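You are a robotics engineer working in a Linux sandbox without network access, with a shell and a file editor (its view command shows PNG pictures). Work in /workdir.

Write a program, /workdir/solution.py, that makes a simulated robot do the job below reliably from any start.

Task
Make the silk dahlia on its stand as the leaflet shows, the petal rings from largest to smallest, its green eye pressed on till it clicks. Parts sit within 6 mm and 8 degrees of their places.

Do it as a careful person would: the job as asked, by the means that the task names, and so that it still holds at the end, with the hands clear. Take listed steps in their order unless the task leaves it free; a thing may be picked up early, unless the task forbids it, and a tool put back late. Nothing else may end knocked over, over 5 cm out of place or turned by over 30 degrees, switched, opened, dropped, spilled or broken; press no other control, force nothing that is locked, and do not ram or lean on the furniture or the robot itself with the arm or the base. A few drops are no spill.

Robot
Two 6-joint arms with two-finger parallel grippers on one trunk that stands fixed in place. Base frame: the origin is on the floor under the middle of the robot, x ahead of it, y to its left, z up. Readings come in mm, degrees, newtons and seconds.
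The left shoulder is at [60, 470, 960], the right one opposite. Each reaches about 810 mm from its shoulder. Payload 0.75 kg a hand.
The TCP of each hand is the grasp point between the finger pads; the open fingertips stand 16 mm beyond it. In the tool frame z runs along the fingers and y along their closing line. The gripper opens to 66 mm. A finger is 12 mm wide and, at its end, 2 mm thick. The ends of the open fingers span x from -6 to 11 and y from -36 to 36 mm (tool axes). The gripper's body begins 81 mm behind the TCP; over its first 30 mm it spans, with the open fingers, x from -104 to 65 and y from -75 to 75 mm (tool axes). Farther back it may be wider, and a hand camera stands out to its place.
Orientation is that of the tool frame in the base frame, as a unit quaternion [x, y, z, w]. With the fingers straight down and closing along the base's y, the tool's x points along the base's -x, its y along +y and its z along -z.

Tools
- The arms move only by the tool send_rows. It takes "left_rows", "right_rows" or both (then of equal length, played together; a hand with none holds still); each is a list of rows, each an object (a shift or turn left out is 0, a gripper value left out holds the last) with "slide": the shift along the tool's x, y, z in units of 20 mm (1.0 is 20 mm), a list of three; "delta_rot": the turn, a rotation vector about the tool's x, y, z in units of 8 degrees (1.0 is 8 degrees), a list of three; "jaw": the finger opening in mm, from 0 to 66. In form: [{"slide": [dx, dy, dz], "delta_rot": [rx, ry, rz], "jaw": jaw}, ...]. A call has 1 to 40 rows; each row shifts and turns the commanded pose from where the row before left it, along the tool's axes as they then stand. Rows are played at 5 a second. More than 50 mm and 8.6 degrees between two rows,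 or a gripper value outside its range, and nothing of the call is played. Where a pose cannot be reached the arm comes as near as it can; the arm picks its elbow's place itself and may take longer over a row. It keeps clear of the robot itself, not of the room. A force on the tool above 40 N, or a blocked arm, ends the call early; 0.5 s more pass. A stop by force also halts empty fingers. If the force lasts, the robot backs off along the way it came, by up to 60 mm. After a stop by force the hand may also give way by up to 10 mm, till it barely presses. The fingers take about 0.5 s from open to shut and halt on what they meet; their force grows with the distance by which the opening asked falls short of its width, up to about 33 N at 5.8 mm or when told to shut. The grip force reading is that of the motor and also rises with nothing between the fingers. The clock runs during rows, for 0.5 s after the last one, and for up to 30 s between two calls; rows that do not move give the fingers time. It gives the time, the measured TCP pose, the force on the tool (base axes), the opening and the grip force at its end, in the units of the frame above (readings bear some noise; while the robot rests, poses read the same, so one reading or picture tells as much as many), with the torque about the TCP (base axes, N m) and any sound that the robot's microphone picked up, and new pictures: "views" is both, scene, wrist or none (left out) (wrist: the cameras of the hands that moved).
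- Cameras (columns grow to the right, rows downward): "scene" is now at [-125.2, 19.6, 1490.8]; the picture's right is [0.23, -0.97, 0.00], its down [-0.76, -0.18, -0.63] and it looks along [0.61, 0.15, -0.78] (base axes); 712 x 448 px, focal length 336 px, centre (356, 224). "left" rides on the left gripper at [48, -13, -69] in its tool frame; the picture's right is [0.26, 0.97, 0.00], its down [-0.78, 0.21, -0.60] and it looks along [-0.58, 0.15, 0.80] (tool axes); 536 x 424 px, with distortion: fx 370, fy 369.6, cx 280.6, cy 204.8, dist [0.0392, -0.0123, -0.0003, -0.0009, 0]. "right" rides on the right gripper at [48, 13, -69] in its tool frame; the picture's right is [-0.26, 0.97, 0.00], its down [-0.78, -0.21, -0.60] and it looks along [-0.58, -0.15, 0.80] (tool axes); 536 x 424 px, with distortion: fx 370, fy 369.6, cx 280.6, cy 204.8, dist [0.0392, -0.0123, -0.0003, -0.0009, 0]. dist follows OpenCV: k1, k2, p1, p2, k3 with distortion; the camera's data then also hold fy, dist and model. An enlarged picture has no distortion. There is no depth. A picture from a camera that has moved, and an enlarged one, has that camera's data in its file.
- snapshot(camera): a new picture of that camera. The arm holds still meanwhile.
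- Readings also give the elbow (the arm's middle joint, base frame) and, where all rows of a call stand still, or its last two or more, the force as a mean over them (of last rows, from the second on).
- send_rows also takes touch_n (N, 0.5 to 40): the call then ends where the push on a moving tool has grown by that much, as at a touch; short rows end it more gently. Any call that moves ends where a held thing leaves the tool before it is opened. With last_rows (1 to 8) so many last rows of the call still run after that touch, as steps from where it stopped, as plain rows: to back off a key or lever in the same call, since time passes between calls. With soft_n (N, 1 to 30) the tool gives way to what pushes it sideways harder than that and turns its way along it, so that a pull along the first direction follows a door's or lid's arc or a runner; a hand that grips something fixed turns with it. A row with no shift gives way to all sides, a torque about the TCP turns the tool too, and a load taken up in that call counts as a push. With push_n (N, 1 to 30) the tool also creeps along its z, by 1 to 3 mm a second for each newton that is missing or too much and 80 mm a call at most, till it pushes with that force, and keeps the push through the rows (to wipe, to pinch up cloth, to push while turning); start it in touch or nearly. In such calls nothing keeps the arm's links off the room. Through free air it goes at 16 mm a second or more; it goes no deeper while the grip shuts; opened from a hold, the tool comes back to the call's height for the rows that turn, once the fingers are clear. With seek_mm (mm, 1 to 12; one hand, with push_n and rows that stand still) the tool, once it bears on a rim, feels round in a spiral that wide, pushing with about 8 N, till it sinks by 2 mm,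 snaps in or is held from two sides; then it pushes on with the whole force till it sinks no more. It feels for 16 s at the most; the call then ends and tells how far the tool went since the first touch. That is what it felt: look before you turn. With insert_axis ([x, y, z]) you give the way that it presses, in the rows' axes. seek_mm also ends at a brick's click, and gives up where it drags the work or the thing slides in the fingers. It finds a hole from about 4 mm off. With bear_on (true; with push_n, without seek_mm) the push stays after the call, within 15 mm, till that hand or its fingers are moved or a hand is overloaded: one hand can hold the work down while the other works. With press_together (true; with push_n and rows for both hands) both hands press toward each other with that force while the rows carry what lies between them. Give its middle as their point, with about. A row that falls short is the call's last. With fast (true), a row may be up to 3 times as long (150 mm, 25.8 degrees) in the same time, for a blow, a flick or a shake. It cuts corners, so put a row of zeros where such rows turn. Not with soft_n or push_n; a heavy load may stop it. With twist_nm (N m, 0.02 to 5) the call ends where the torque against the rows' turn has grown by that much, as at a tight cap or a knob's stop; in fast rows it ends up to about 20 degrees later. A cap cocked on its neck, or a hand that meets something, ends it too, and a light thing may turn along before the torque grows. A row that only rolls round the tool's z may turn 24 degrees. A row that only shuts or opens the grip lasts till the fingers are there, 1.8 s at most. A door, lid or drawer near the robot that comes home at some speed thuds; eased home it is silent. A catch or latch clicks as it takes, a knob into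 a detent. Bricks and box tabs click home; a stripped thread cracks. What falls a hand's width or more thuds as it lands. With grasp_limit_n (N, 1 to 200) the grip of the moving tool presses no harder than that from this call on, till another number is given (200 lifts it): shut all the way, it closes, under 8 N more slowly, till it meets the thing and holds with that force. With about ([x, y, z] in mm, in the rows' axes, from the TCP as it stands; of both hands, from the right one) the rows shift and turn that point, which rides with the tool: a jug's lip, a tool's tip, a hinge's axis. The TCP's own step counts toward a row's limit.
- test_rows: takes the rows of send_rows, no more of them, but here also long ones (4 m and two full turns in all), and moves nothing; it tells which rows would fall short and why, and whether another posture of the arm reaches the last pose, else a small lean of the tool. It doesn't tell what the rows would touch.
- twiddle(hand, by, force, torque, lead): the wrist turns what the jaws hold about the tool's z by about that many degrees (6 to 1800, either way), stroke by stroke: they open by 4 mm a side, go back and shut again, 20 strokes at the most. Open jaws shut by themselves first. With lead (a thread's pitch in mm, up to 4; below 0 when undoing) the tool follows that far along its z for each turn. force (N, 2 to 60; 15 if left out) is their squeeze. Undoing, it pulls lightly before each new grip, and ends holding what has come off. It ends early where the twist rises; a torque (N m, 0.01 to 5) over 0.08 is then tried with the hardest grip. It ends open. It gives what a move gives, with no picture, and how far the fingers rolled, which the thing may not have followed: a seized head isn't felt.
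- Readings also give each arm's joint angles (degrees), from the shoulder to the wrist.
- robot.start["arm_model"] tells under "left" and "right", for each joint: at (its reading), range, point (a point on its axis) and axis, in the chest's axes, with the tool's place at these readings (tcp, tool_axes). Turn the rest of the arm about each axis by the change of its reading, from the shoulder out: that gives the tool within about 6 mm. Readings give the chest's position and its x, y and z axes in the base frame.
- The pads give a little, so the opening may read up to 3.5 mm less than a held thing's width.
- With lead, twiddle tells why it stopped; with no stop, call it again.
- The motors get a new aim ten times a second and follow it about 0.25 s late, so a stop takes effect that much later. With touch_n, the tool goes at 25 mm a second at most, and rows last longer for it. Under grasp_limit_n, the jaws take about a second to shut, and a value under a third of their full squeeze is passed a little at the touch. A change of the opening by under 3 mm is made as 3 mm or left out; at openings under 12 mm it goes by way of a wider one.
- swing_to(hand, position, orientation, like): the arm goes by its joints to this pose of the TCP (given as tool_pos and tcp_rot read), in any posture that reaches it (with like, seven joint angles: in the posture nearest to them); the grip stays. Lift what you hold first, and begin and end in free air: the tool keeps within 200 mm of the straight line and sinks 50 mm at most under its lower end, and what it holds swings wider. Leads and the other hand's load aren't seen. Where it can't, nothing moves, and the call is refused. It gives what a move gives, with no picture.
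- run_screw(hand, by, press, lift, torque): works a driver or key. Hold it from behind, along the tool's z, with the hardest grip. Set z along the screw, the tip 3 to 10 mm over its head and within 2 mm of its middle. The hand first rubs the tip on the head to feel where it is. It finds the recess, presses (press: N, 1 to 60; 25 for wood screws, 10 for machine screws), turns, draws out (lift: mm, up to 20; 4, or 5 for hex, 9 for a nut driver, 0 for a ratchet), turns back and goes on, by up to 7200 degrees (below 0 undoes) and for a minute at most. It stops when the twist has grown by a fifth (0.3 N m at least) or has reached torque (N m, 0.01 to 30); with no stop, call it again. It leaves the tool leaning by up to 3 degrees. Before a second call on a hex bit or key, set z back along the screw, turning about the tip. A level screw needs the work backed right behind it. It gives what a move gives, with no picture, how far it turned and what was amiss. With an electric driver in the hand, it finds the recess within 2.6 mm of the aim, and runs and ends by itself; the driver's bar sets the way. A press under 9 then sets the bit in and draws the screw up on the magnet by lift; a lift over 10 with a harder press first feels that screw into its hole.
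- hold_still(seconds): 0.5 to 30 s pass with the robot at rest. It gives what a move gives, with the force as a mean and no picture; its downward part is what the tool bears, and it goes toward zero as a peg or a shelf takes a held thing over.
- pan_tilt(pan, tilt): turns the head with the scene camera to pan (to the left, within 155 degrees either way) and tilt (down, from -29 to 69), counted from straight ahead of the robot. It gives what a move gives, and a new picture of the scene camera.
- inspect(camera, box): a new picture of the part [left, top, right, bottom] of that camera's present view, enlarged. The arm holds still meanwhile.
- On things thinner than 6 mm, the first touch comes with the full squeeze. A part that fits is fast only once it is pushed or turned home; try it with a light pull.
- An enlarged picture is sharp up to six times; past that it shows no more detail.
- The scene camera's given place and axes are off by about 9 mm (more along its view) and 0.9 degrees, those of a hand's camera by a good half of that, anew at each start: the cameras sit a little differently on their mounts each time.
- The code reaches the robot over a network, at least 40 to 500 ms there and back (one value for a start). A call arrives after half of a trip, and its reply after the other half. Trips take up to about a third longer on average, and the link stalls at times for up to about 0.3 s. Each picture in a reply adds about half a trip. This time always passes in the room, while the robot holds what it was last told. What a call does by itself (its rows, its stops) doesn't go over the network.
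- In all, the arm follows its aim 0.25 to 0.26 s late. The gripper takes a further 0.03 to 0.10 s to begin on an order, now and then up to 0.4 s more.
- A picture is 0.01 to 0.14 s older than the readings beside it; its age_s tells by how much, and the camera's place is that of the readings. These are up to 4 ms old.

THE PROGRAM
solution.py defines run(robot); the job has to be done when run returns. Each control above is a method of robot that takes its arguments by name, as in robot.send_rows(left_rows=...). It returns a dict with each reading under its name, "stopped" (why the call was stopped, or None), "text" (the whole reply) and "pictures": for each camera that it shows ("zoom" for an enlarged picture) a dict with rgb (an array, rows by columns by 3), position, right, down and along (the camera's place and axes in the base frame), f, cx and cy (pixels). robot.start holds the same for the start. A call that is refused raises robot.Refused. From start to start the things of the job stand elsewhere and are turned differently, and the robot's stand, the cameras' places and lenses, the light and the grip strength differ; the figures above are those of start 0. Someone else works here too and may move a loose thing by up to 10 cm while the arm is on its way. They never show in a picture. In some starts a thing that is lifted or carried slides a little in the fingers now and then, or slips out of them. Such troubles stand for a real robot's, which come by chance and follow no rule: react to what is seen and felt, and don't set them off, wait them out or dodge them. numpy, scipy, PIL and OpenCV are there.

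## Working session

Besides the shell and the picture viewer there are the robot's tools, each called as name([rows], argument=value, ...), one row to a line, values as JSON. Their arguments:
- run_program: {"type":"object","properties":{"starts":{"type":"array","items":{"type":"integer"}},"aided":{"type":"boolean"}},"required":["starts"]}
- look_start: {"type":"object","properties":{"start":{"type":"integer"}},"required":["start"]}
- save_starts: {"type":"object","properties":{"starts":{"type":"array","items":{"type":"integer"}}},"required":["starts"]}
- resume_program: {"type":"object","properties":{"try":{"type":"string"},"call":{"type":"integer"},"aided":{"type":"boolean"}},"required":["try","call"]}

Start 0 reads:
t: 0.0
left_tool_pos: [349.5, 39.4, 964.3]
left_tcp_rot: [0.003, 1.0, 0.008, -0.004]
left_contact_force: [0.1, 0.4, -0.5]
left_wrist_torque: [0.01, -0.02, -0.04]
left_gripper_width: 66.0
left_grasp_force: 0.1
left_joint angles: [56.1, 35.5, 0.0, 55.6, 0.0, 90.0, 55.8]
left_elbow: [184.1, 285.0, 1169.7]
right_tool_pos: [321.8, -303.7, 994.9]
right_tcp_rot: [-0.001, 1.0, -0.004, -0.006]
right_contact_force: [0.4, -0.4, 0.0]
right_wrist_torque: [0.0, -0.04, -0.03]
right_gripper_width: 66.0
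right_grasp_force: 0.1
right_joint angles: [32.5, -7.2, 0.0, 110.8, 0.0, 77.3, 32.3]
right_elbow: [78.0, -457.7, 1265.0]
chest position: [-0.1, -0.1, 960.1]
chest axes: [[1.0, 0.0, 0.0], [0.0, 1.0, 0.0], [0.0, 0.0, 1.0]]
head pan, tilt: [13.5, 51.0]
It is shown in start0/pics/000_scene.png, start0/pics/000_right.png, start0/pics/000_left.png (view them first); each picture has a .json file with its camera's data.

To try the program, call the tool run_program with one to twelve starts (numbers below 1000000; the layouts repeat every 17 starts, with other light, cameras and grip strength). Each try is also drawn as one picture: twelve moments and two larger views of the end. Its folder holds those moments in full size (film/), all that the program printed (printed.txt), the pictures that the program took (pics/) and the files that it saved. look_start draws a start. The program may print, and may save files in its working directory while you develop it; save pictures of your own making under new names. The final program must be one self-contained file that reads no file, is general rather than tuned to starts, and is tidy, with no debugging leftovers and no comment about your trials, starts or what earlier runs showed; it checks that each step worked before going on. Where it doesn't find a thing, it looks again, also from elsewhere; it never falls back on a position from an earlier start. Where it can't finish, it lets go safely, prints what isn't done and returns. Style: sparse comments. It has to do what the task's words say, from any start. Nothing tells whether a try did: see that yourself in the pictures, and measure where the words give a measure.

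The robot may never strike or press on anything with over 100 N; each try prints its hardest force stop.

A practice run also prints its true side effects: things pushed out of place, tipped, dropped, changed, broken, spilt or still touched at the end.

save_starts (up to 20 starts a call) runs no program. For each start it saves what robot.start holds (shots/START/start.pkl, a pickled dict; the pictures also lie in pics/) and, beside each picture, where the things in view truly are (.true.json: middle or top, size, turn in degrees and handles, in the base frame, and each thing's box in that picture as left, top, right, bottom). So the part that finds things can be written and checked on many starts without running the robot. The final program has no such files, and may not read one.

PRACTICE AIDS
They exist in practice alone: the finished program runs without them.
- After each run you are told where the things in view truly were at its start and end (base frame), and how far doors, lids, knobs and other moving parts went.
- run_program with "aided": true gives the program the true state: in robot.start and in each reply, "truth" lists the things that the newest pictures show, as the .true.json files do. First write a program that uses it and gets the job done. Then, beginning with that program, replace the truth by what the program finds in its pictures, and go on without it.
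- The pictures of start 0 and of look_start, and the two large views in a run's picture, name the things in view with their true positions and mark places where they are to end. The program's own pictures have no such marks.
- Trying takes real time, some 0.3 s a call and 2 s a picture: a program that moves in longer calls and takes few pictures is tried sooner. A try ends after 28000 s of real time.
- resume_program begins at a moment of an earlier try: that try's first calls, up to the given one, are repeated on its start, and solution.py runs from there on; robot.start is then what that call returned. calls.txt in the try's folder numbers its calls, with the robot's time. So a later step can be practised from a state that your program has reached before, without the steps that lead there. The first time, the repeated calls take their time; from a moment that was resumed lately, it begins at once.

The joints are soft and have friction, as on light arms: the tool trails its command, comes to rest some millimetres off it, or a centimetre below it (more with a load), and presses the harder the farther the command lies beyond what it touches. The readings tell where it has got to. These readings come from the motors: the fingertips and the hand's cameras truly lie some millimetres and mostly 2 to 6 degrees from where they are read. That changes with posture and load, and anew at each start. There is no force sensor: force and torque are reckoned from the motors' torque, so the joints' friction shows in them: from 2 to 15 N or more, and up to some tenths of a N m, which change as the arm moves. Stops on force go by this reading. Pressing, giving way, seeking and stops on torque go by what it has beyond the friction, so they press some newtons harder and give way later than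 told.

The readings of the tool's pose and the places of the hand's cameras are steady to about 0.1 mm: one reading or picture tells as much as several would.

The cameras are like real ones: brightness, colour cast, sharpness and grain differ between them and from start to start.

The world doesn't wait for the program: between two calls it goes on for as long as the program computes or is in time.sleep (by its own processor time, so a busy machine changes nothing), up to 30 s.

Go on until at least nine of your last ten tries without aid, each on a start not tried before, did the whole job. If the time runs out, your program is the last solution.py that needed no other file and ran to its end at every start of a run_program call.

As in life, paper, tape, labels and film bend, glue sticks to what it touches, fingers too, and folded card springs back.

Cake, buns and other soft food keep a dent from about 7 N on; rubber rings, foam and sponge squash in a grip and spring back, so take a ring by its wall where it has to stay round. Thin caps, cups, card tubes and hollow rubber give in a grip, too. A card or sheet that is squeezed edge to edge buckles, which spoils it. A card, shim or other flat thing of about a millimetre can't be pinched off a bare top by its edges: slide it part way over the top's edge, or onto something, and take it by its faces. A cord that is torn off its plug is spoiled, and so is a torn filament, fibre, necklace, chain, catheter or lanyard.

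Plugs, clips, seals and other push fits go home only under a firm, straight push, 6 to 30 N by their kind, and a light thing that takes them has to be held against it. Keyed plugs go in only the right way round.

```bash
cd /workdir; ls -laR . | head -50; cat start0/pics/*.json; nproc; free -g; python3 -c "import cv2, scipy, numpy; print(cv2.__version__, scipy.__version__, numpy.__version__)"
```

```text
.:
total 16
drwxr-xr-x  4 agent agent 4096 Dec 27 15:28 .
drwxr-xr-x 22 root  root  4096 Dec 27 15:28 ..
drwxr-xr-x  2 agent agent 4096 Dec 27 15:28 pics
drwxr-xr-x  3 agent agent 4096 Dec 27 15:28 start0

./pics:
total 8
drwxr-xr-x 2 agent agent 4096 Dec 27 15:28 .
drwxr-xr-x 4 agent agent 4096 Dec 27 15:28 ..

./start0:
total 12
drwxr-xr-x 3 agent agent 4096 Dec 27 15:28 .
drwxr-xr-x 4 agent agent 4096 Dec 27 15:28 ..
drwxr-xr-x 2 agent agent 4096 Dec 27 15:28 pics

./start0/pics:
total 1012
drwxr-xr-x 2 agent agent   4096 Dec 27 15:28 .
drwxr-xr-x 3 agent agent   4096 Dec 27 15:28 ..
-rw-r--r-- 1 agent agent    272 Jan  1  1970 000_left.json
-rw-r--r-- 1 agent agent 322735 Jan  1  1970 000_left.png
-rw-r--r-- 1 agent agent    277 Jan  1  1970 000_right.json
-rw-r--r-- 1 agent agent 274805 Jan  1  1970 000_right.png
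-rw-r--r-- 1 agent agent    196 Jan  1  1970 000_scene.json
-rw-r--r-- 1 agent agent 412470 Jan  1  1970 000_scene.png
{"position": [302.9, 27.1, 1035.2], "right": [-0.2502, 0.968, 0.0177], "down": [0.7829, 0.1915, 0.592], "along": [0.5696, 0.162, -0.8058], "f": 370.0, "cx": 280.6, "cy": 204.8, "fy": 369.6, "dist": [0.0392, -0.0123, -0.0003, -0.0009, 0], "model": "radial", "age_s": 0.086}{"position": [275.0, -290.2, 1064.5], "right": [0.2551, 0.9669, -0.0112], "down": [0.783, -0.1998, 0.5891], "along": [0.5673, -0.1591, -0.808], "f": 370.0, "cx": 280.6, "cy": 204.8, "fy": 369.6, "dist": [0.0392, -0.0123, -0.0003, -0.0009, 0], "model": "radial", "age_s": 0.077}{"position": [-125.2, 19.6, 1490.8], "right": [0.2334, -0.9724, 0.0], "down": [-0.7557, -0.1814, -0.6292], "along": [0.6119, 0.1469, -0.7772], "f": 336.3, "cx": 356.0, "cy": 224.0, "age_s": 0.094}2
               total        used        free      shared  buff/cache   available
Mem:               3           0           3           0           0           3
Swap:              0           0           0
4.12.0 1.16.1 2.3.5
```

View /workdir/start0/pics/000_scene.png

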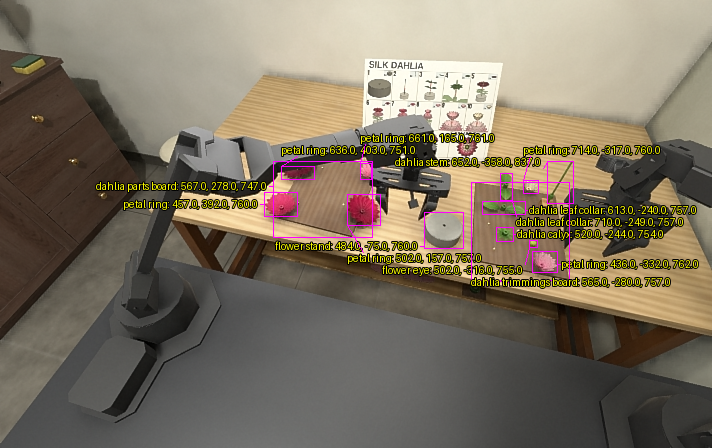

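View /workdir/start0/pics/000_left.png

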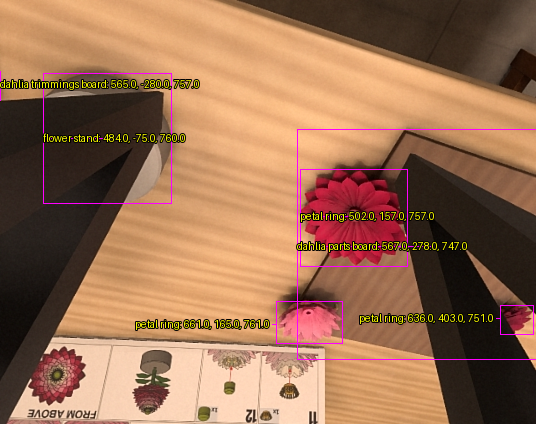

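View /workdir/start0/pics/000_right.png

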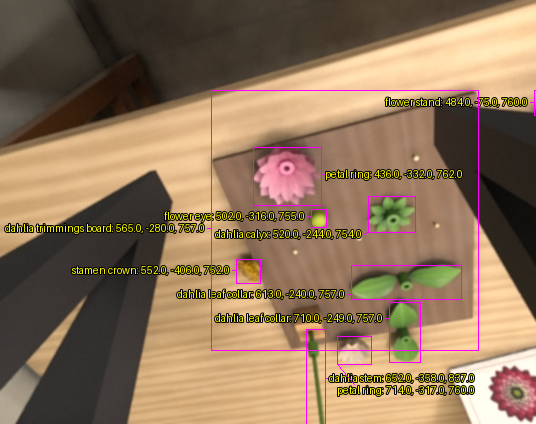

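save_starts(starts=[0,1,2,3,4,5,6,7,8,9,10,11,12,13,14,15,16])

```text
shots/0: start.pkl, pics/000_scene.true.json, pics/000_right.true.json, pics/000_left.true.json
shots/1: start.pkl, pics/000_scene.true.json, pics/000_right.true.json, pics/000_left.true.json
shots/2: start.pkl, pics/000_scene.true.json, pics/000_right.true.json, pics/000_left.true.json
shots/3: start.pkl, pics/000_scene.true.json, pics/000_right.true.json, pics/000_left.true.json
shots/4: start.pkl, pics/000_scene.true.json, pics/000_right.true.json, pics/000_left.true.json
shots/5: start.pkl, pics/000_scene.true.json, pics/000_right.true.json, pics/000_left.true.json
shots/6: start.pkl, pics/000_scene.true.json, pics/000_right.true.json, pics/000_left.true.json
shots/7: start.pkl, pics/000_scene.true.json, pics/000_right.true.json, pics/000_left.true.json
shots/8: start.pkl, pics/000_scene.true.json, pics/000_right.true.json, pics/000_left.true.json
shots/9: start.pkl, pics/000_scene.true.json, pics/000_right.true.json, pics/000_left.true.json
shots/10: start.pkl, pics/000_scene.true.json, pics/000_right.true.json, pics/000_left.true.json
shots/11: start.pkl, pics/000_scene.true.json, pics/000_right.true.json, pics/000_left.true.json
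shots/12: start.pkl, pics/000_scene.true.json, pics/000_right.true.json, pics/000_left.true.json
shots/13: start.pkl, pics/000_scene.true.json, pics/000_right.true.json, pics/000_left.true.json
shots/14: start.pkl, pics/000_scene.true.json, pics/000_right.true.json, pics/000_left.true.json
shots/15: start.pkl, pics/000_scene.true.json, pics/000_right.true.json, pics/000_left.true.json
shots/16: start.pkl, pics/000_scene.true.json, pics/000_right.true.json, pics/000_left.true.json
```

```bash
cd /workdir; ls shots/0 shots/0/pics; python3 -c "
import json,pickle
print(json.dumps(json.load(open('shots/0/pics/000_scene.true.json'))))
print(json.dumps(json.load(open('shots/0/pics/000_right.true.json'))))
d=pickle.load(open('shots/0/start.pkl','rb'))
for k,v in d.items():
    if k=='pictures':
        for c,p in v.items(): print(c,{a:(b if a!='rgb' else b.shape) for a,b in p.items()})
    else: print(k,':',v)
"
```

```text
shots/0:
pics
start.pkl

shots/0/pics:
000_left.json
000_left.png
000_left.true.json
000_right.json
000_right.png
000_right.true.json
000_scene.json
000_scene.png
000_scene.true.json
{"time_s": 0.0, "things": [{"name": "flower stand", "centre": [484.0, -75.0, 760.0], "size": [100.0, 100.0, 40.0], "yaw": 155.0, "tilt": 0, "foot_top_z": [740.0, 780.0], "box": [424, 212, 463, 248]}, {"name": "dahlia stem", "centre": [652.0, -358.0, 837.0], "size": [13.0, 13.0, 178.0], "yaw": -90.0, "tilt": 2, "foot_top_z": [748.0, 926.0], "box": [547, 161, 573, 203]}, {"name": "dahlia leaf collar", "centre": [613.0, -240.0, 757.0], "size": [124.0, 34.0, 18.0], "yaw": -90.0, "tilt": 0, "foot_top_z": [748.0, 766.0], "box": [482, 201, 525, 214]}, {"name": "dahlia leaf collar", "centre": [710.0, -249.0, 757.0], "size": [124.0, 34.0, 18.0], "yaw": 178.0, "tilt": 0, "foot_top_z": [748.0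, 766.0], "box": [500, 173, 512, 200]}, {"name": "dahlia calyx", "centre": [520.0, -244.0, 754.0], "size": [48.0, 48.0, 13.0], "yaw": -176.0, "tilt": 0, "foot_top_z": [748.0, 761.0], "box": [496, 227, 513, 241]}, {"name": "petal ring", "centre": [636.0, 403.0, 751.0], "size": [124.0, 118.0, 12.0], "yaw": 94.0, "tilt": 14, "foot_top_z": [728.0, 773.0], "box": [281, 166, 314, 179]}, {"name": "petal ring", "centre": [502.0, 157.0, 757.0], "size": [110.0, 105.0, 20.0], "yaw": 125.0, "tilt": 23, "foot_top_z": [719.0, 795.0], "box": [347, 194, 380, 225]}, {"name": "petal ring", "centre": [457.0, 392.0, 760.0], "size": [96.0, 91.0, 24.0], "yaw": 159.0, "tilt": 0, "foot_top_z": [748.0, 772.0], "box": [264, 192, 297, 216]}, {"name": "petal ring", "centre": [661.0, 165.0, 761.0], "size": [82.0, 78.0, 26.0], "yaw": 29.0, "tilt": 0, "foot_top_z": [748.0, 774.0], "box": [360, 163, 371, 179]}, {"name": "petal ring", "centre": [436.0, -332.0, 762.0], "size": [62.0, 59.0, 28.0], "yaw": -141.0, "tilt": 0, "foot_top_z": [748.0, 775.0], "box": [532, 251, 557, 272]}, {"name": "petal ring", "centre": [714.0, -317.0, 760.0], "size": [48.0, 46.0, 24.0], "yaw": 15.0, "tilt": 0, "foot_top_z": [748.0, 771.0], "box": [523, 180, 538, 193]}, {"name": "stamen crown", "centre": [552.0, -406.0, 752.0], "size": [30.0, 28.0, 14.0], "yaw": 108.0, "tilt": 40, "foot_top_z": [735.0, 769.0]}, {"name": "flower eye", "centre": [502.0, -316.0, 755.0], "size": [16.0, 16.0, 14.0], "yaw": -178.0, "tilt": 0, "foot_top_z": [748.0, 762.0], "box": [529, 240, 537, 247]}, {"name": "dahlia trimmings board", "centre": [565.0, -280.0, 757.0], "size": [240.0, 300.0, 34.0], "yaw": -90.0, "tilt": 0, "foot_top_z": [740.0, 774.0], "box": [471, 182, 569, 280]}, {"name": "dahlia parts board", "centre": [567.0, 278.0, 747.0], "size":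 [240.0, 300.0, 15.0], "yaw": -93.0, "tilt": 0, "foot_top_z": [740.0, 755.0], "box": [273, 161, 372, 237]}]}
{"time_s": 0.0, "things": [{"name": "flower stand", "centre": [484.0, -75.0, 760.0], "size": [100.0, 100.0, 40.0], "yaw": 155.0, "tilt": 0, "foot_top_z": [740.0, 780.0], "box": [534, 90, 565, 115]}, {"name": "dahlia stem", "centre": [652.0, -358.0, 837.0], "size": [13.0, 13.0, 178.0], "yaw": -90.0, "tilt": 2, "foot_top_z": [748.0, 926.0], "box": [306, 329, 325, 427]}, {"name": "dahlia leaf collar", "centre": [613.0, -240.0, 757.0], "size": [124.0, 34.0, 18.0], "yaw": -90.0, "tilt": 0, "foot_top_z": [748.0, 766.0], "box": [351, 265, 461, 299]}, {"name": "dahlia leaf collar", "centre": [710.0, -249.0, 757.0], "size": [124.0, 34.0, 18.0], "yaw": 178.0, "tilt": 0, "foot_top_z": [748.0, 766.0], "box": [389, 302, 420, 362]}, {"name": "dahlia calyx", "centre": [520.0, -244.0, 754.0], "size": [48.0, 48.0, 13.0], "yaw": -176.0, "tilt": 0, "foot_top_z": [748.0, 761.0], "box": [368, 196, 415, 232]}, {"name": "petal ring", "centre": [636.0, 403.0, 751.0], "size": [124.0, 118.0, 12.0], "yaw": 94.0, "tilt": 14, "foot_top_z": [728.0, 773.0]}, {"name": "petal ring", "centre": [502.0, 157.0, 757.0], "size": [110.0, 105.0, 20.0], "yaw": 125.0, "tilt": 23, "foot_top_z": [719.0, 795.0]}, {"name": "petal ring", "centre": [457.0, 392.0, 760.0], "size": [96.0, 91.0, 24.0], "yaw": 159.0, "tilt": 0, "foot_top_z": [748.0, 772.0]}, {"name": "petal ring", "centre": [661.0, 165.0, 761.0], "size": [82.0, 78.0, 26.0], "yaw": 29.0, "tilt": 0, "foot_top_z": [748.0, 774.0]}, {"name": "petal ring", "centre": [436.0, -332.0, 762.0], "size": [62.0, 59.0, 28.0], "yaw": -141.0, "tilt": 0, "foot_top_z": [748.0, 775.0], "box": [253, 147, 321, 205]}, {"name": "petal ring", "centre": [714.0, -317.0, 760.0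], "size": [48.0, 46.0, 24.0], "yaw": 15.0, "tilt": 0, "foot_top_z": [748.0, 771.0], "box": [337, 336, 371, 364]}, {"name": "stamen crown", "centre": [552.0, -406.0, 752.0], "size": [30.0, 28.0, 14.0], "yaw": 108.0, "tilt": 40, "foot_top_z": [735.0, 769.0], "box": [236, 259, 260, 283]}, {"name": "flower eye", "centre": [502.0, -316.0, 755.0], "size": [16.0, 16.0, 14.0], "yaw": -178.0, "tilt": 0, "foot_top_z": [748.0, 762.0], "box": [311, 209, 326, 227]}, {"name": "dahlia trimmings board", "centre": [565.0, -280.0, 757.0], "size": [240.0, 300.0, 34.0], "yaw": -90.0, "tilt": 0, "foot_top_z": [740.0, 774.0], "box": [211, 90, 478, 350]}, {"name": "dahlia parts board", "centre": [567.0, 278.0, 747.0], "size": [240.0, 300.0, 15.0], "yaw": -93.0, "tilt": 0, "foot_top_z": [740.0, 755.0]}]}
stopped : None
text : t: 0.0
left_tool_pos: [349.5, 39.4, 964.3]
left_tcp_rot: [0.003, 1.0, 0.008, -0.004]
left_contact_force: [0.1, 0.4, -0.5]
left_wrist_torque: [0.01, -0.02, -0.04]
left_gripper_width: 66.0
left_grasp_force: 0.1
left_joint angles: [56.1, 35.5, 0.0, 55.6, 0.0, 90.0, 55.8]
left_elbow: [184.1, 285.0, 1169.7]
right_tool_pos: [321.8, -303.7, 994.9]
right_tcp_rot: [-0.001, 1.0, -0.004, -0.006]
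right_contact_force: [0.4, -0.4, 0.0]
right_wrist_torque: [0.0, -0.04, -0.03]
right_gripper_width: 66.0
right_grasp_force: 0.1
right_joint angles: [32.5, -7.2, 0.0, 110.8, 0.0, 77.3, 32.3]
right_elbow: [78.0, -457.7, 1265.0]
chest position: [-0.1, -0.1, 960.1]
chest axes: [[1.0, 0.0, 0.0], [0.0, 1.0, 0.0], [0.0, 0.0, 1.0]]
head pan, tilt: [13.5, 51.0]
t : 0.0
left_tool_pos : [349.5, 39.4, 964.3]
left_tcp_rot : [0.003, 1.0, 0.008, -0.004]
left_contact_force : [0.1, 0.4, -0.5]
left_wrist_torque : [0.01, -0.02, -0.04]
left_gripper_width : 66.0
left_grasp_force : 0.1
left_joint angles : [56.1, 35.5, 0.0, 55.6, 0.0, 90.0, 55.8]
left_elbow : [184.1, 285.0, 1169.7]
right_tool_pos : [321.8, -303.7, 994.9]
right_tcp_rot : [-0.001, 1.0, -0.004, -0.006]
right_contact_force : [0.4, -0.4, 0.0]
right_wrist_torque : [0.0, -0.04, -0.03]
right_gripper_width : 66.0
right_grasp_force : 0.1
right_joint angles : [32.5, -7.2, 0.0, 110.8, 0.0, 77.3, 32.3]
right_elbow : [78.0, -457.7, 1265.0]
chest position : [-0.1, -0.1, 960.1]
chest axes : [[1.0, 0.0, 0.0], [0.0, 1.0, 0.0], [0.0, 0.0, 1.0]]
head pan, tilt : [13.5, 51.0]
scene {'position': array([-125.2,   19.6, 1490.8]), 'right': array([ 0.2334, -0.9724,  0.    ]), 'down': array([-0.7557, -0.1814, -0.6292]), 'along': array([ 0.6119,  0.1469, -0.7772]), 'f': 336.3, 'cx': 356.0, 'cy': 224.0, 'age_s': 0.094, 'rgb': (448, 712, 3)}
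right {'position': array([ 275. , -290.2, 1064.5]), 'right': array([ 0.2551,  0.9669, -0.0112]), 'down': array([ 0.783 , -0.1998,  0.5891]), 'along': array([ 0.5673, -0.1591, -0.808 ]), 'f': 370.0, 'cx': 280.6, 'cy': 204.8, 'fy': 369.6, 'dist': array([ 0.0392, -0.0123, -0.0003, -0.0009,  0.    ]), 'model': 'radial', 'age_s': 0.077, 'rgb': (424, 536, 3)}
left {'position': array([ 302.9,   27.1, 1035.2]), 'right': array([-0.2502,  0.968 ,  0.0177]), 'down': array([0.7829, 0.1915, 0.592 ]), 'along': array([ 0.5696,  0.162 , -0.8058]), 'f': 370.0, 'cx': 280.6, 'cy': 204.8, 'fy': 369.6, 'dist': array([ 0.0392, -0.0123, -0.0003, -0.0009,  0.    ]), 'model': 'radial', 'age_s': 0.086, 'rgb': (424, 536, 3)}
arm_model : {'left': {'at': [56.09, 35.49, 0.0, 55.63, -0.01, 89.95, 55.76], 'range': [[-175.0, 175.0], [-104.0, 70.0], [0.0, 0.0], [2.0, 178.0], [-175.0, 175.0], [-105.0, 126.0], [-175.0, 175.0]], 'point': [[60.0, 470.0, -48.0], [60.0, 470.0, 0.0], [60.0, 470.0, 0.0], [184.2, 285.2, 209.7], [295.7, 119.3, 205.8], [351.5, 36.3, 203.9], [350.4, 37.9, 99.2]], 'axis': [[0.0, 0.0, -1.0], [0.8299, 0.5578, 0.0], [0.0, 0.0, 0.0], [0.8299, 0.5578, 0.0], [-0.5577, 0.8298, 0.0194], [0.8299, 0.5578, 0.0001], [0.0102, -0.0155, 0.9998]], 'slides': [False, False, False, False, False, False, False], 'tcp': [349.6, 39.4, 4.2], 'tool_axes': [[-0.9999, 0.0049, 0.0095], [0.0051, 0.9999, 0.0154], [-0.0094, 0.0155, -0.9998]]}, 'right': {'at': [32.47, -7.18, 0.0, 110.77, -0.04, 77.28, 32.33], 'range': [[-175.0, 175.0], [-104.0, 70.0], [0.0, 0.0], [2.0, 178.0], [-175.0, 175.0], [-105.0, 126.0], [-175.0, 175.0]], 'point': [[60.0, -470.0, -48.0], [60.0, -470.0, 0.0], [60.0, -470.0, 0.0], [78.2, -458.4, 305.1], [242.2, -354.0, 258.1], [324.2, -301.9, 234.6], [322.9, -302.8, 129.9]], 'axis': [[0.0, 0.0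, 1.0], [-0.5368, 0.8437, 0.0], [0.0, 0.0, 0.0], [-0.5368, 0.8437, 0.0], [0.8201, 0.5218, -0.235], [-0.537, 0.8436, -0.0007], [-0.0124, -0.0088, -0.9999]], 'slides': [False, False, False, False, False, False, False], 'tcp': [321.8, -303.6, 34.9], 'tool_axes': [[-0.9999, -0.0016, 0.0116], [-0.0017, 1.0, -0.0088], [-0.0116, -0.0088, -0.9999]]}}
```

```bash
cd /workdir; cat > solution.py <<'EOF'
import numpy as np
def run(robot):
    r = robot.swing_to(hand="left", position=[300,330,1050], orientation=[0,1,0,0])
    print(r["text"])
    r = robot.snapshot(camera="scene")
    r = robot.inspect(camera="scene", box=[355,52,510,165])
    print(r["text"])
    r = robot.inspect(camera="scene", box=[360,55,440,115])
    r = robot.inspect(camera="scene", box=[430,55,510,115])
    r = robot.inspect(camera="scene", box=[360,100,440,160])
    r = robot.inspect(camera="scene", box=[430,100,510,160])
    r = robot.inspect(camera="scene", box=[255,150,385,245])
    r = robot.inspect(camera="scene", box=[460,155,590,285])
    r = robot.inspect(camera="scene", box=[410,200,480,260])
    print({k:(v if k!='rgb' else v.shape) for k,v in r["pictures"]["zoom"].items()})
EOF
python3 - <<'EOF'
from PIL import Image
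ims=[Image.open(f'/workdir/shots/{i}/pics/000_scene.png') for i in range(1,7)]
W,H=ims[0].size
o=Image.new('RGB',(W*2,H*3))
for i,m in enumerate(ims): o.paste(m,((i%2)*W,(i//2)*H))
o.save('/tmp/m.png')
EOF
```

```text
(no output)
```

run_program(starts=[0])

```text
start 0: the program ran to its end; ended at 4 s after 10 calls; force stops 0; side effects: none; picture: runs/002_start0/film.png
truly, at the start (base frame, mm): flower stand middle [484.0, -75.0, 760.0], turned 155.0 degrees; dahlia stem middle [652.0, -358.0, 837.0], turned -90.0 degrees; dahlia leaf collar middle [613.0, -240.0, 757.0], turned -90.0 degrees; dahlia leaf collar middle [710.0, -249.0, 757.0], turned 178.0 degrees; dahlia calyx middle [520.0, -244.0, 754.0], turned -176.0 degrees; petal ring middle [636.0, 403.0, 751.0], turned 94.0 degrees; petal ring middle [502.0, 157.0, 757.0], turned 125.0 degrees; petal ring middle [457.0, 392.0, 760.0], turned 159.0 degrees; petal ring middle [661.0, 165.0, 761.0], turned 29.0 degrees; petal ring middle [436.0, -332.0, 762.0], turned -141.0 degrees; petal ring middle [714.0, -317.0, 760.0], turned 15.0 degrees; stamen crown middle [552.0, -406.0, 752.0], turned 108.0 degrees; flower eye middle [502.0, -316.0, 755.0], turned -178.0 degrees; dahlia trimmings board middle [565.0, -280.0, 757.0], turned -90.0 degrees; dahlia parts board middle [567.0, 278.0, 747.0], turned -93.0 degrees
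truly, at the end (base frame, mm): flower stand middle [484.0, -75.0, 760.0], turned 155.0 degrees; dahlia stem middle [652.0, -358.0, 837.0], turned -90.0 degrees; dahlia leaf collar middle [613.0, -240.0, 757.0], turned -90.0 degrees; dahlia leaf collar middle [710.0, -249.0, 757.0], turned 178.0 degrees; dahlia calyx middle [520.0, -244.0, 754.0], turned -176.0 degrees; petal ring middle [636.0, 403.0, 751.0], turned 94.0 degrees; petal ring middle [502.0, 157.0, 757.0], turned 125.0 degrees; petal ring middle [457.0, 392.0, 760.0], turned 159.0 degrees; petal ring middle [661.0, 165.0, 761.0], turned 29.0 degrees; petal ring middle [436.0, -332.0, 762.0], turned -141.0 degrees; petal ring middle [714.0, -317.0, 760.0], turned 15.0 degrees; stamen crown middle [552.0, -406.0, 752.0], turned 108.0 degrees; flower eye middle [502.0, -316.0, 755.0], turned -178.0 degrees; dahlia trimmings board middle [565.0, -280.0, 757.0], turned -90.0 degrees; dahlia parts board middle [567.0, 278.0, 747.0], turned -93.0 degrees
t: 1.9
left_tool_pos: [301.4, 329.3, 1044.8]
left_tcp_rot: [0.0, 1.0, 0.005, -0.009]
left_contact_force: [3.6, -2.7, 1.3]
left_wrist_torque: [0.08, 0.03, 0.01]
left_gripper_width: 66.0
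left_grasp_force: 0.1
left_joint angles: [30.2, -14.2, 0.0, 108.1, 0.0, 87.2, 30.2]
left_elbow: [46.1, 478.0, 1265.1]
right_tool_pos: [321.8, -303.6, 994.9]
right_tcp_rot: [-0.001, 1.0, -0.004, -0.006]
right_contact_force: [0.6, 0.0, -0.1]
right_wrist_torque: [-0.1, 0.05, 0.0]
right_gripper_width: 66.0
right_grasp_force: 0.0
right_joint angles: [32.5, -7.2, 0.0, 110.8, 0.0, 77.3, 32.3]
right_elbow: [78.0, -457.7, 1265.0]
chest position: [-0.1, -0.1, 960.1]
chest axes: [[1.0, 0.0001, 0.0], [-0.0001, 1.0, 0.0], [0.0, 0.0, 1.0]]
head pan, tilt: [13.5, 51.0]
3.96 times; it has an f, cx and cy of its own
{'position': array([-125.2,   19.6, 1490.8]), 'right': array([ 0.2334, -0.9724,  0.    ]), 'down': array([-0.7557, -0.1814, -0.6292]), 'along': array([ 0.6119,  0.1469, -0.7772]), 'f': 2511.0, 'cx': -308.5, 'cy': 179.2, 'age_s': 0.084, 'rgb': (448, 712, 3)}
```

View /tmp/m.png

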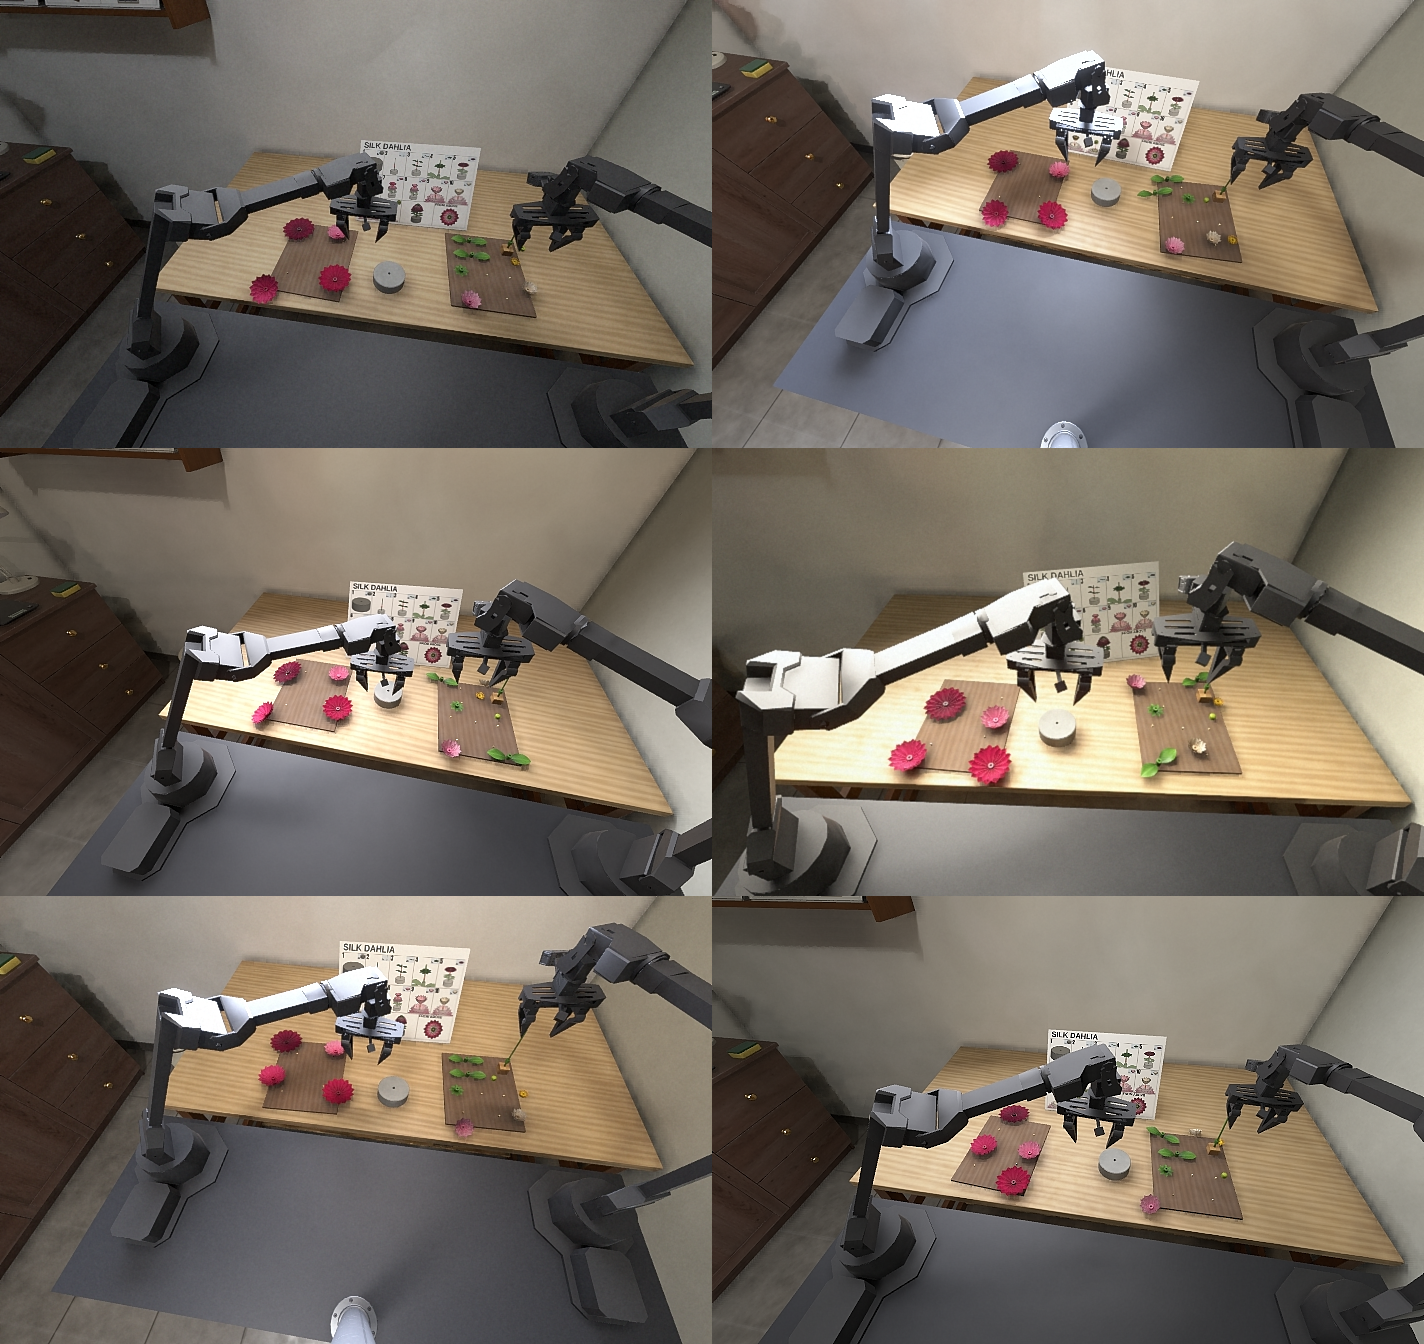

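```bash
cd /workdir; ls -R runs/002_start0 | head -60; cat runs/002_start0/calls.txt
```

```text
runs/002_start0:
calls.txt
film
film.png
pics
printed.txt
solution.py

runs/002_start0/film:
00_0s.png
01_0s.png
02_0s.png
03_2s.png
04_2s.png
05_2s.png
06_2s.png
07_2s.png
08_2s.png
09_4s.png
10_4s.png
11_4s.png

runs/002_start0/pics:
000_left.json
000_left.png
000_right.json
000_right.png
000_scene.json
000_scene.png
002_scene.json
002_scene.png
003_zoom.json
003_zoom.png
004_zoom.json
004_zoom.png
005_zoom.json
005_zoom.png
006_zoom.json
006_zoom.png
007_zoom.json
007_zoom.png
008_zoom.json
008_zoom.png
009_zoom.json
009_zoom.png
010_zoom.json
010_zoom.png
1 1.9 s swing_to
2 2.1 s snapshot
3 2.3 s inspect
4 2.6 s inspect
5 2.9 s inspect
6 3.1 s inspect
7 3.4 s inspect
8 3.7 s inspect
9 3.9 s inspect
10 4.2 s inspect
```

View /workdir/runs/002_start0/film.png

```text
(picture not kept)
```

```bash
cd /workdir; mkdir -p tools; cat > tools/mont.py <<'EOF'
import sys
from PIL import Image, ImageDraw
def mont(files, out, cols=2, scale=1.0):
    ims=[Image.open(f).convert('RGB') for f in files]
    ims=[m.resize((int(m.width*scale),int(m.height*scale)),Image.LANCZOS) for m in ims]
    W=max(m.width for m in ims);H=max(m.height for m in ims)
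    rows=(len(ims)+cols-1)//cols
    o=Image.new('RGB',(W*cols,H*rows))
    d=ImageDraw.Draw(o)
    for i,m in enumerate(ims):
        o.paste(m,((i%cols)*W,(i//cols)*H))
        d.text(((i%cols)*W+2,(i//cols)*H+2),files[i].split('/')[-1][:-4],fill=(0,255,255))
    o.save(out)
if __name__=='__main__':
    mont(sys.argv[3:], '/tmp/m.png', int(sys.argv[1]), float(sys.argv[2]))
EOF
python3 tools/mont.py 2 1 runs/002_start0/pics/00[3-9]_zoom.png runs/002_start0/pics/010_zoom.png
```

```text
(no output)
```

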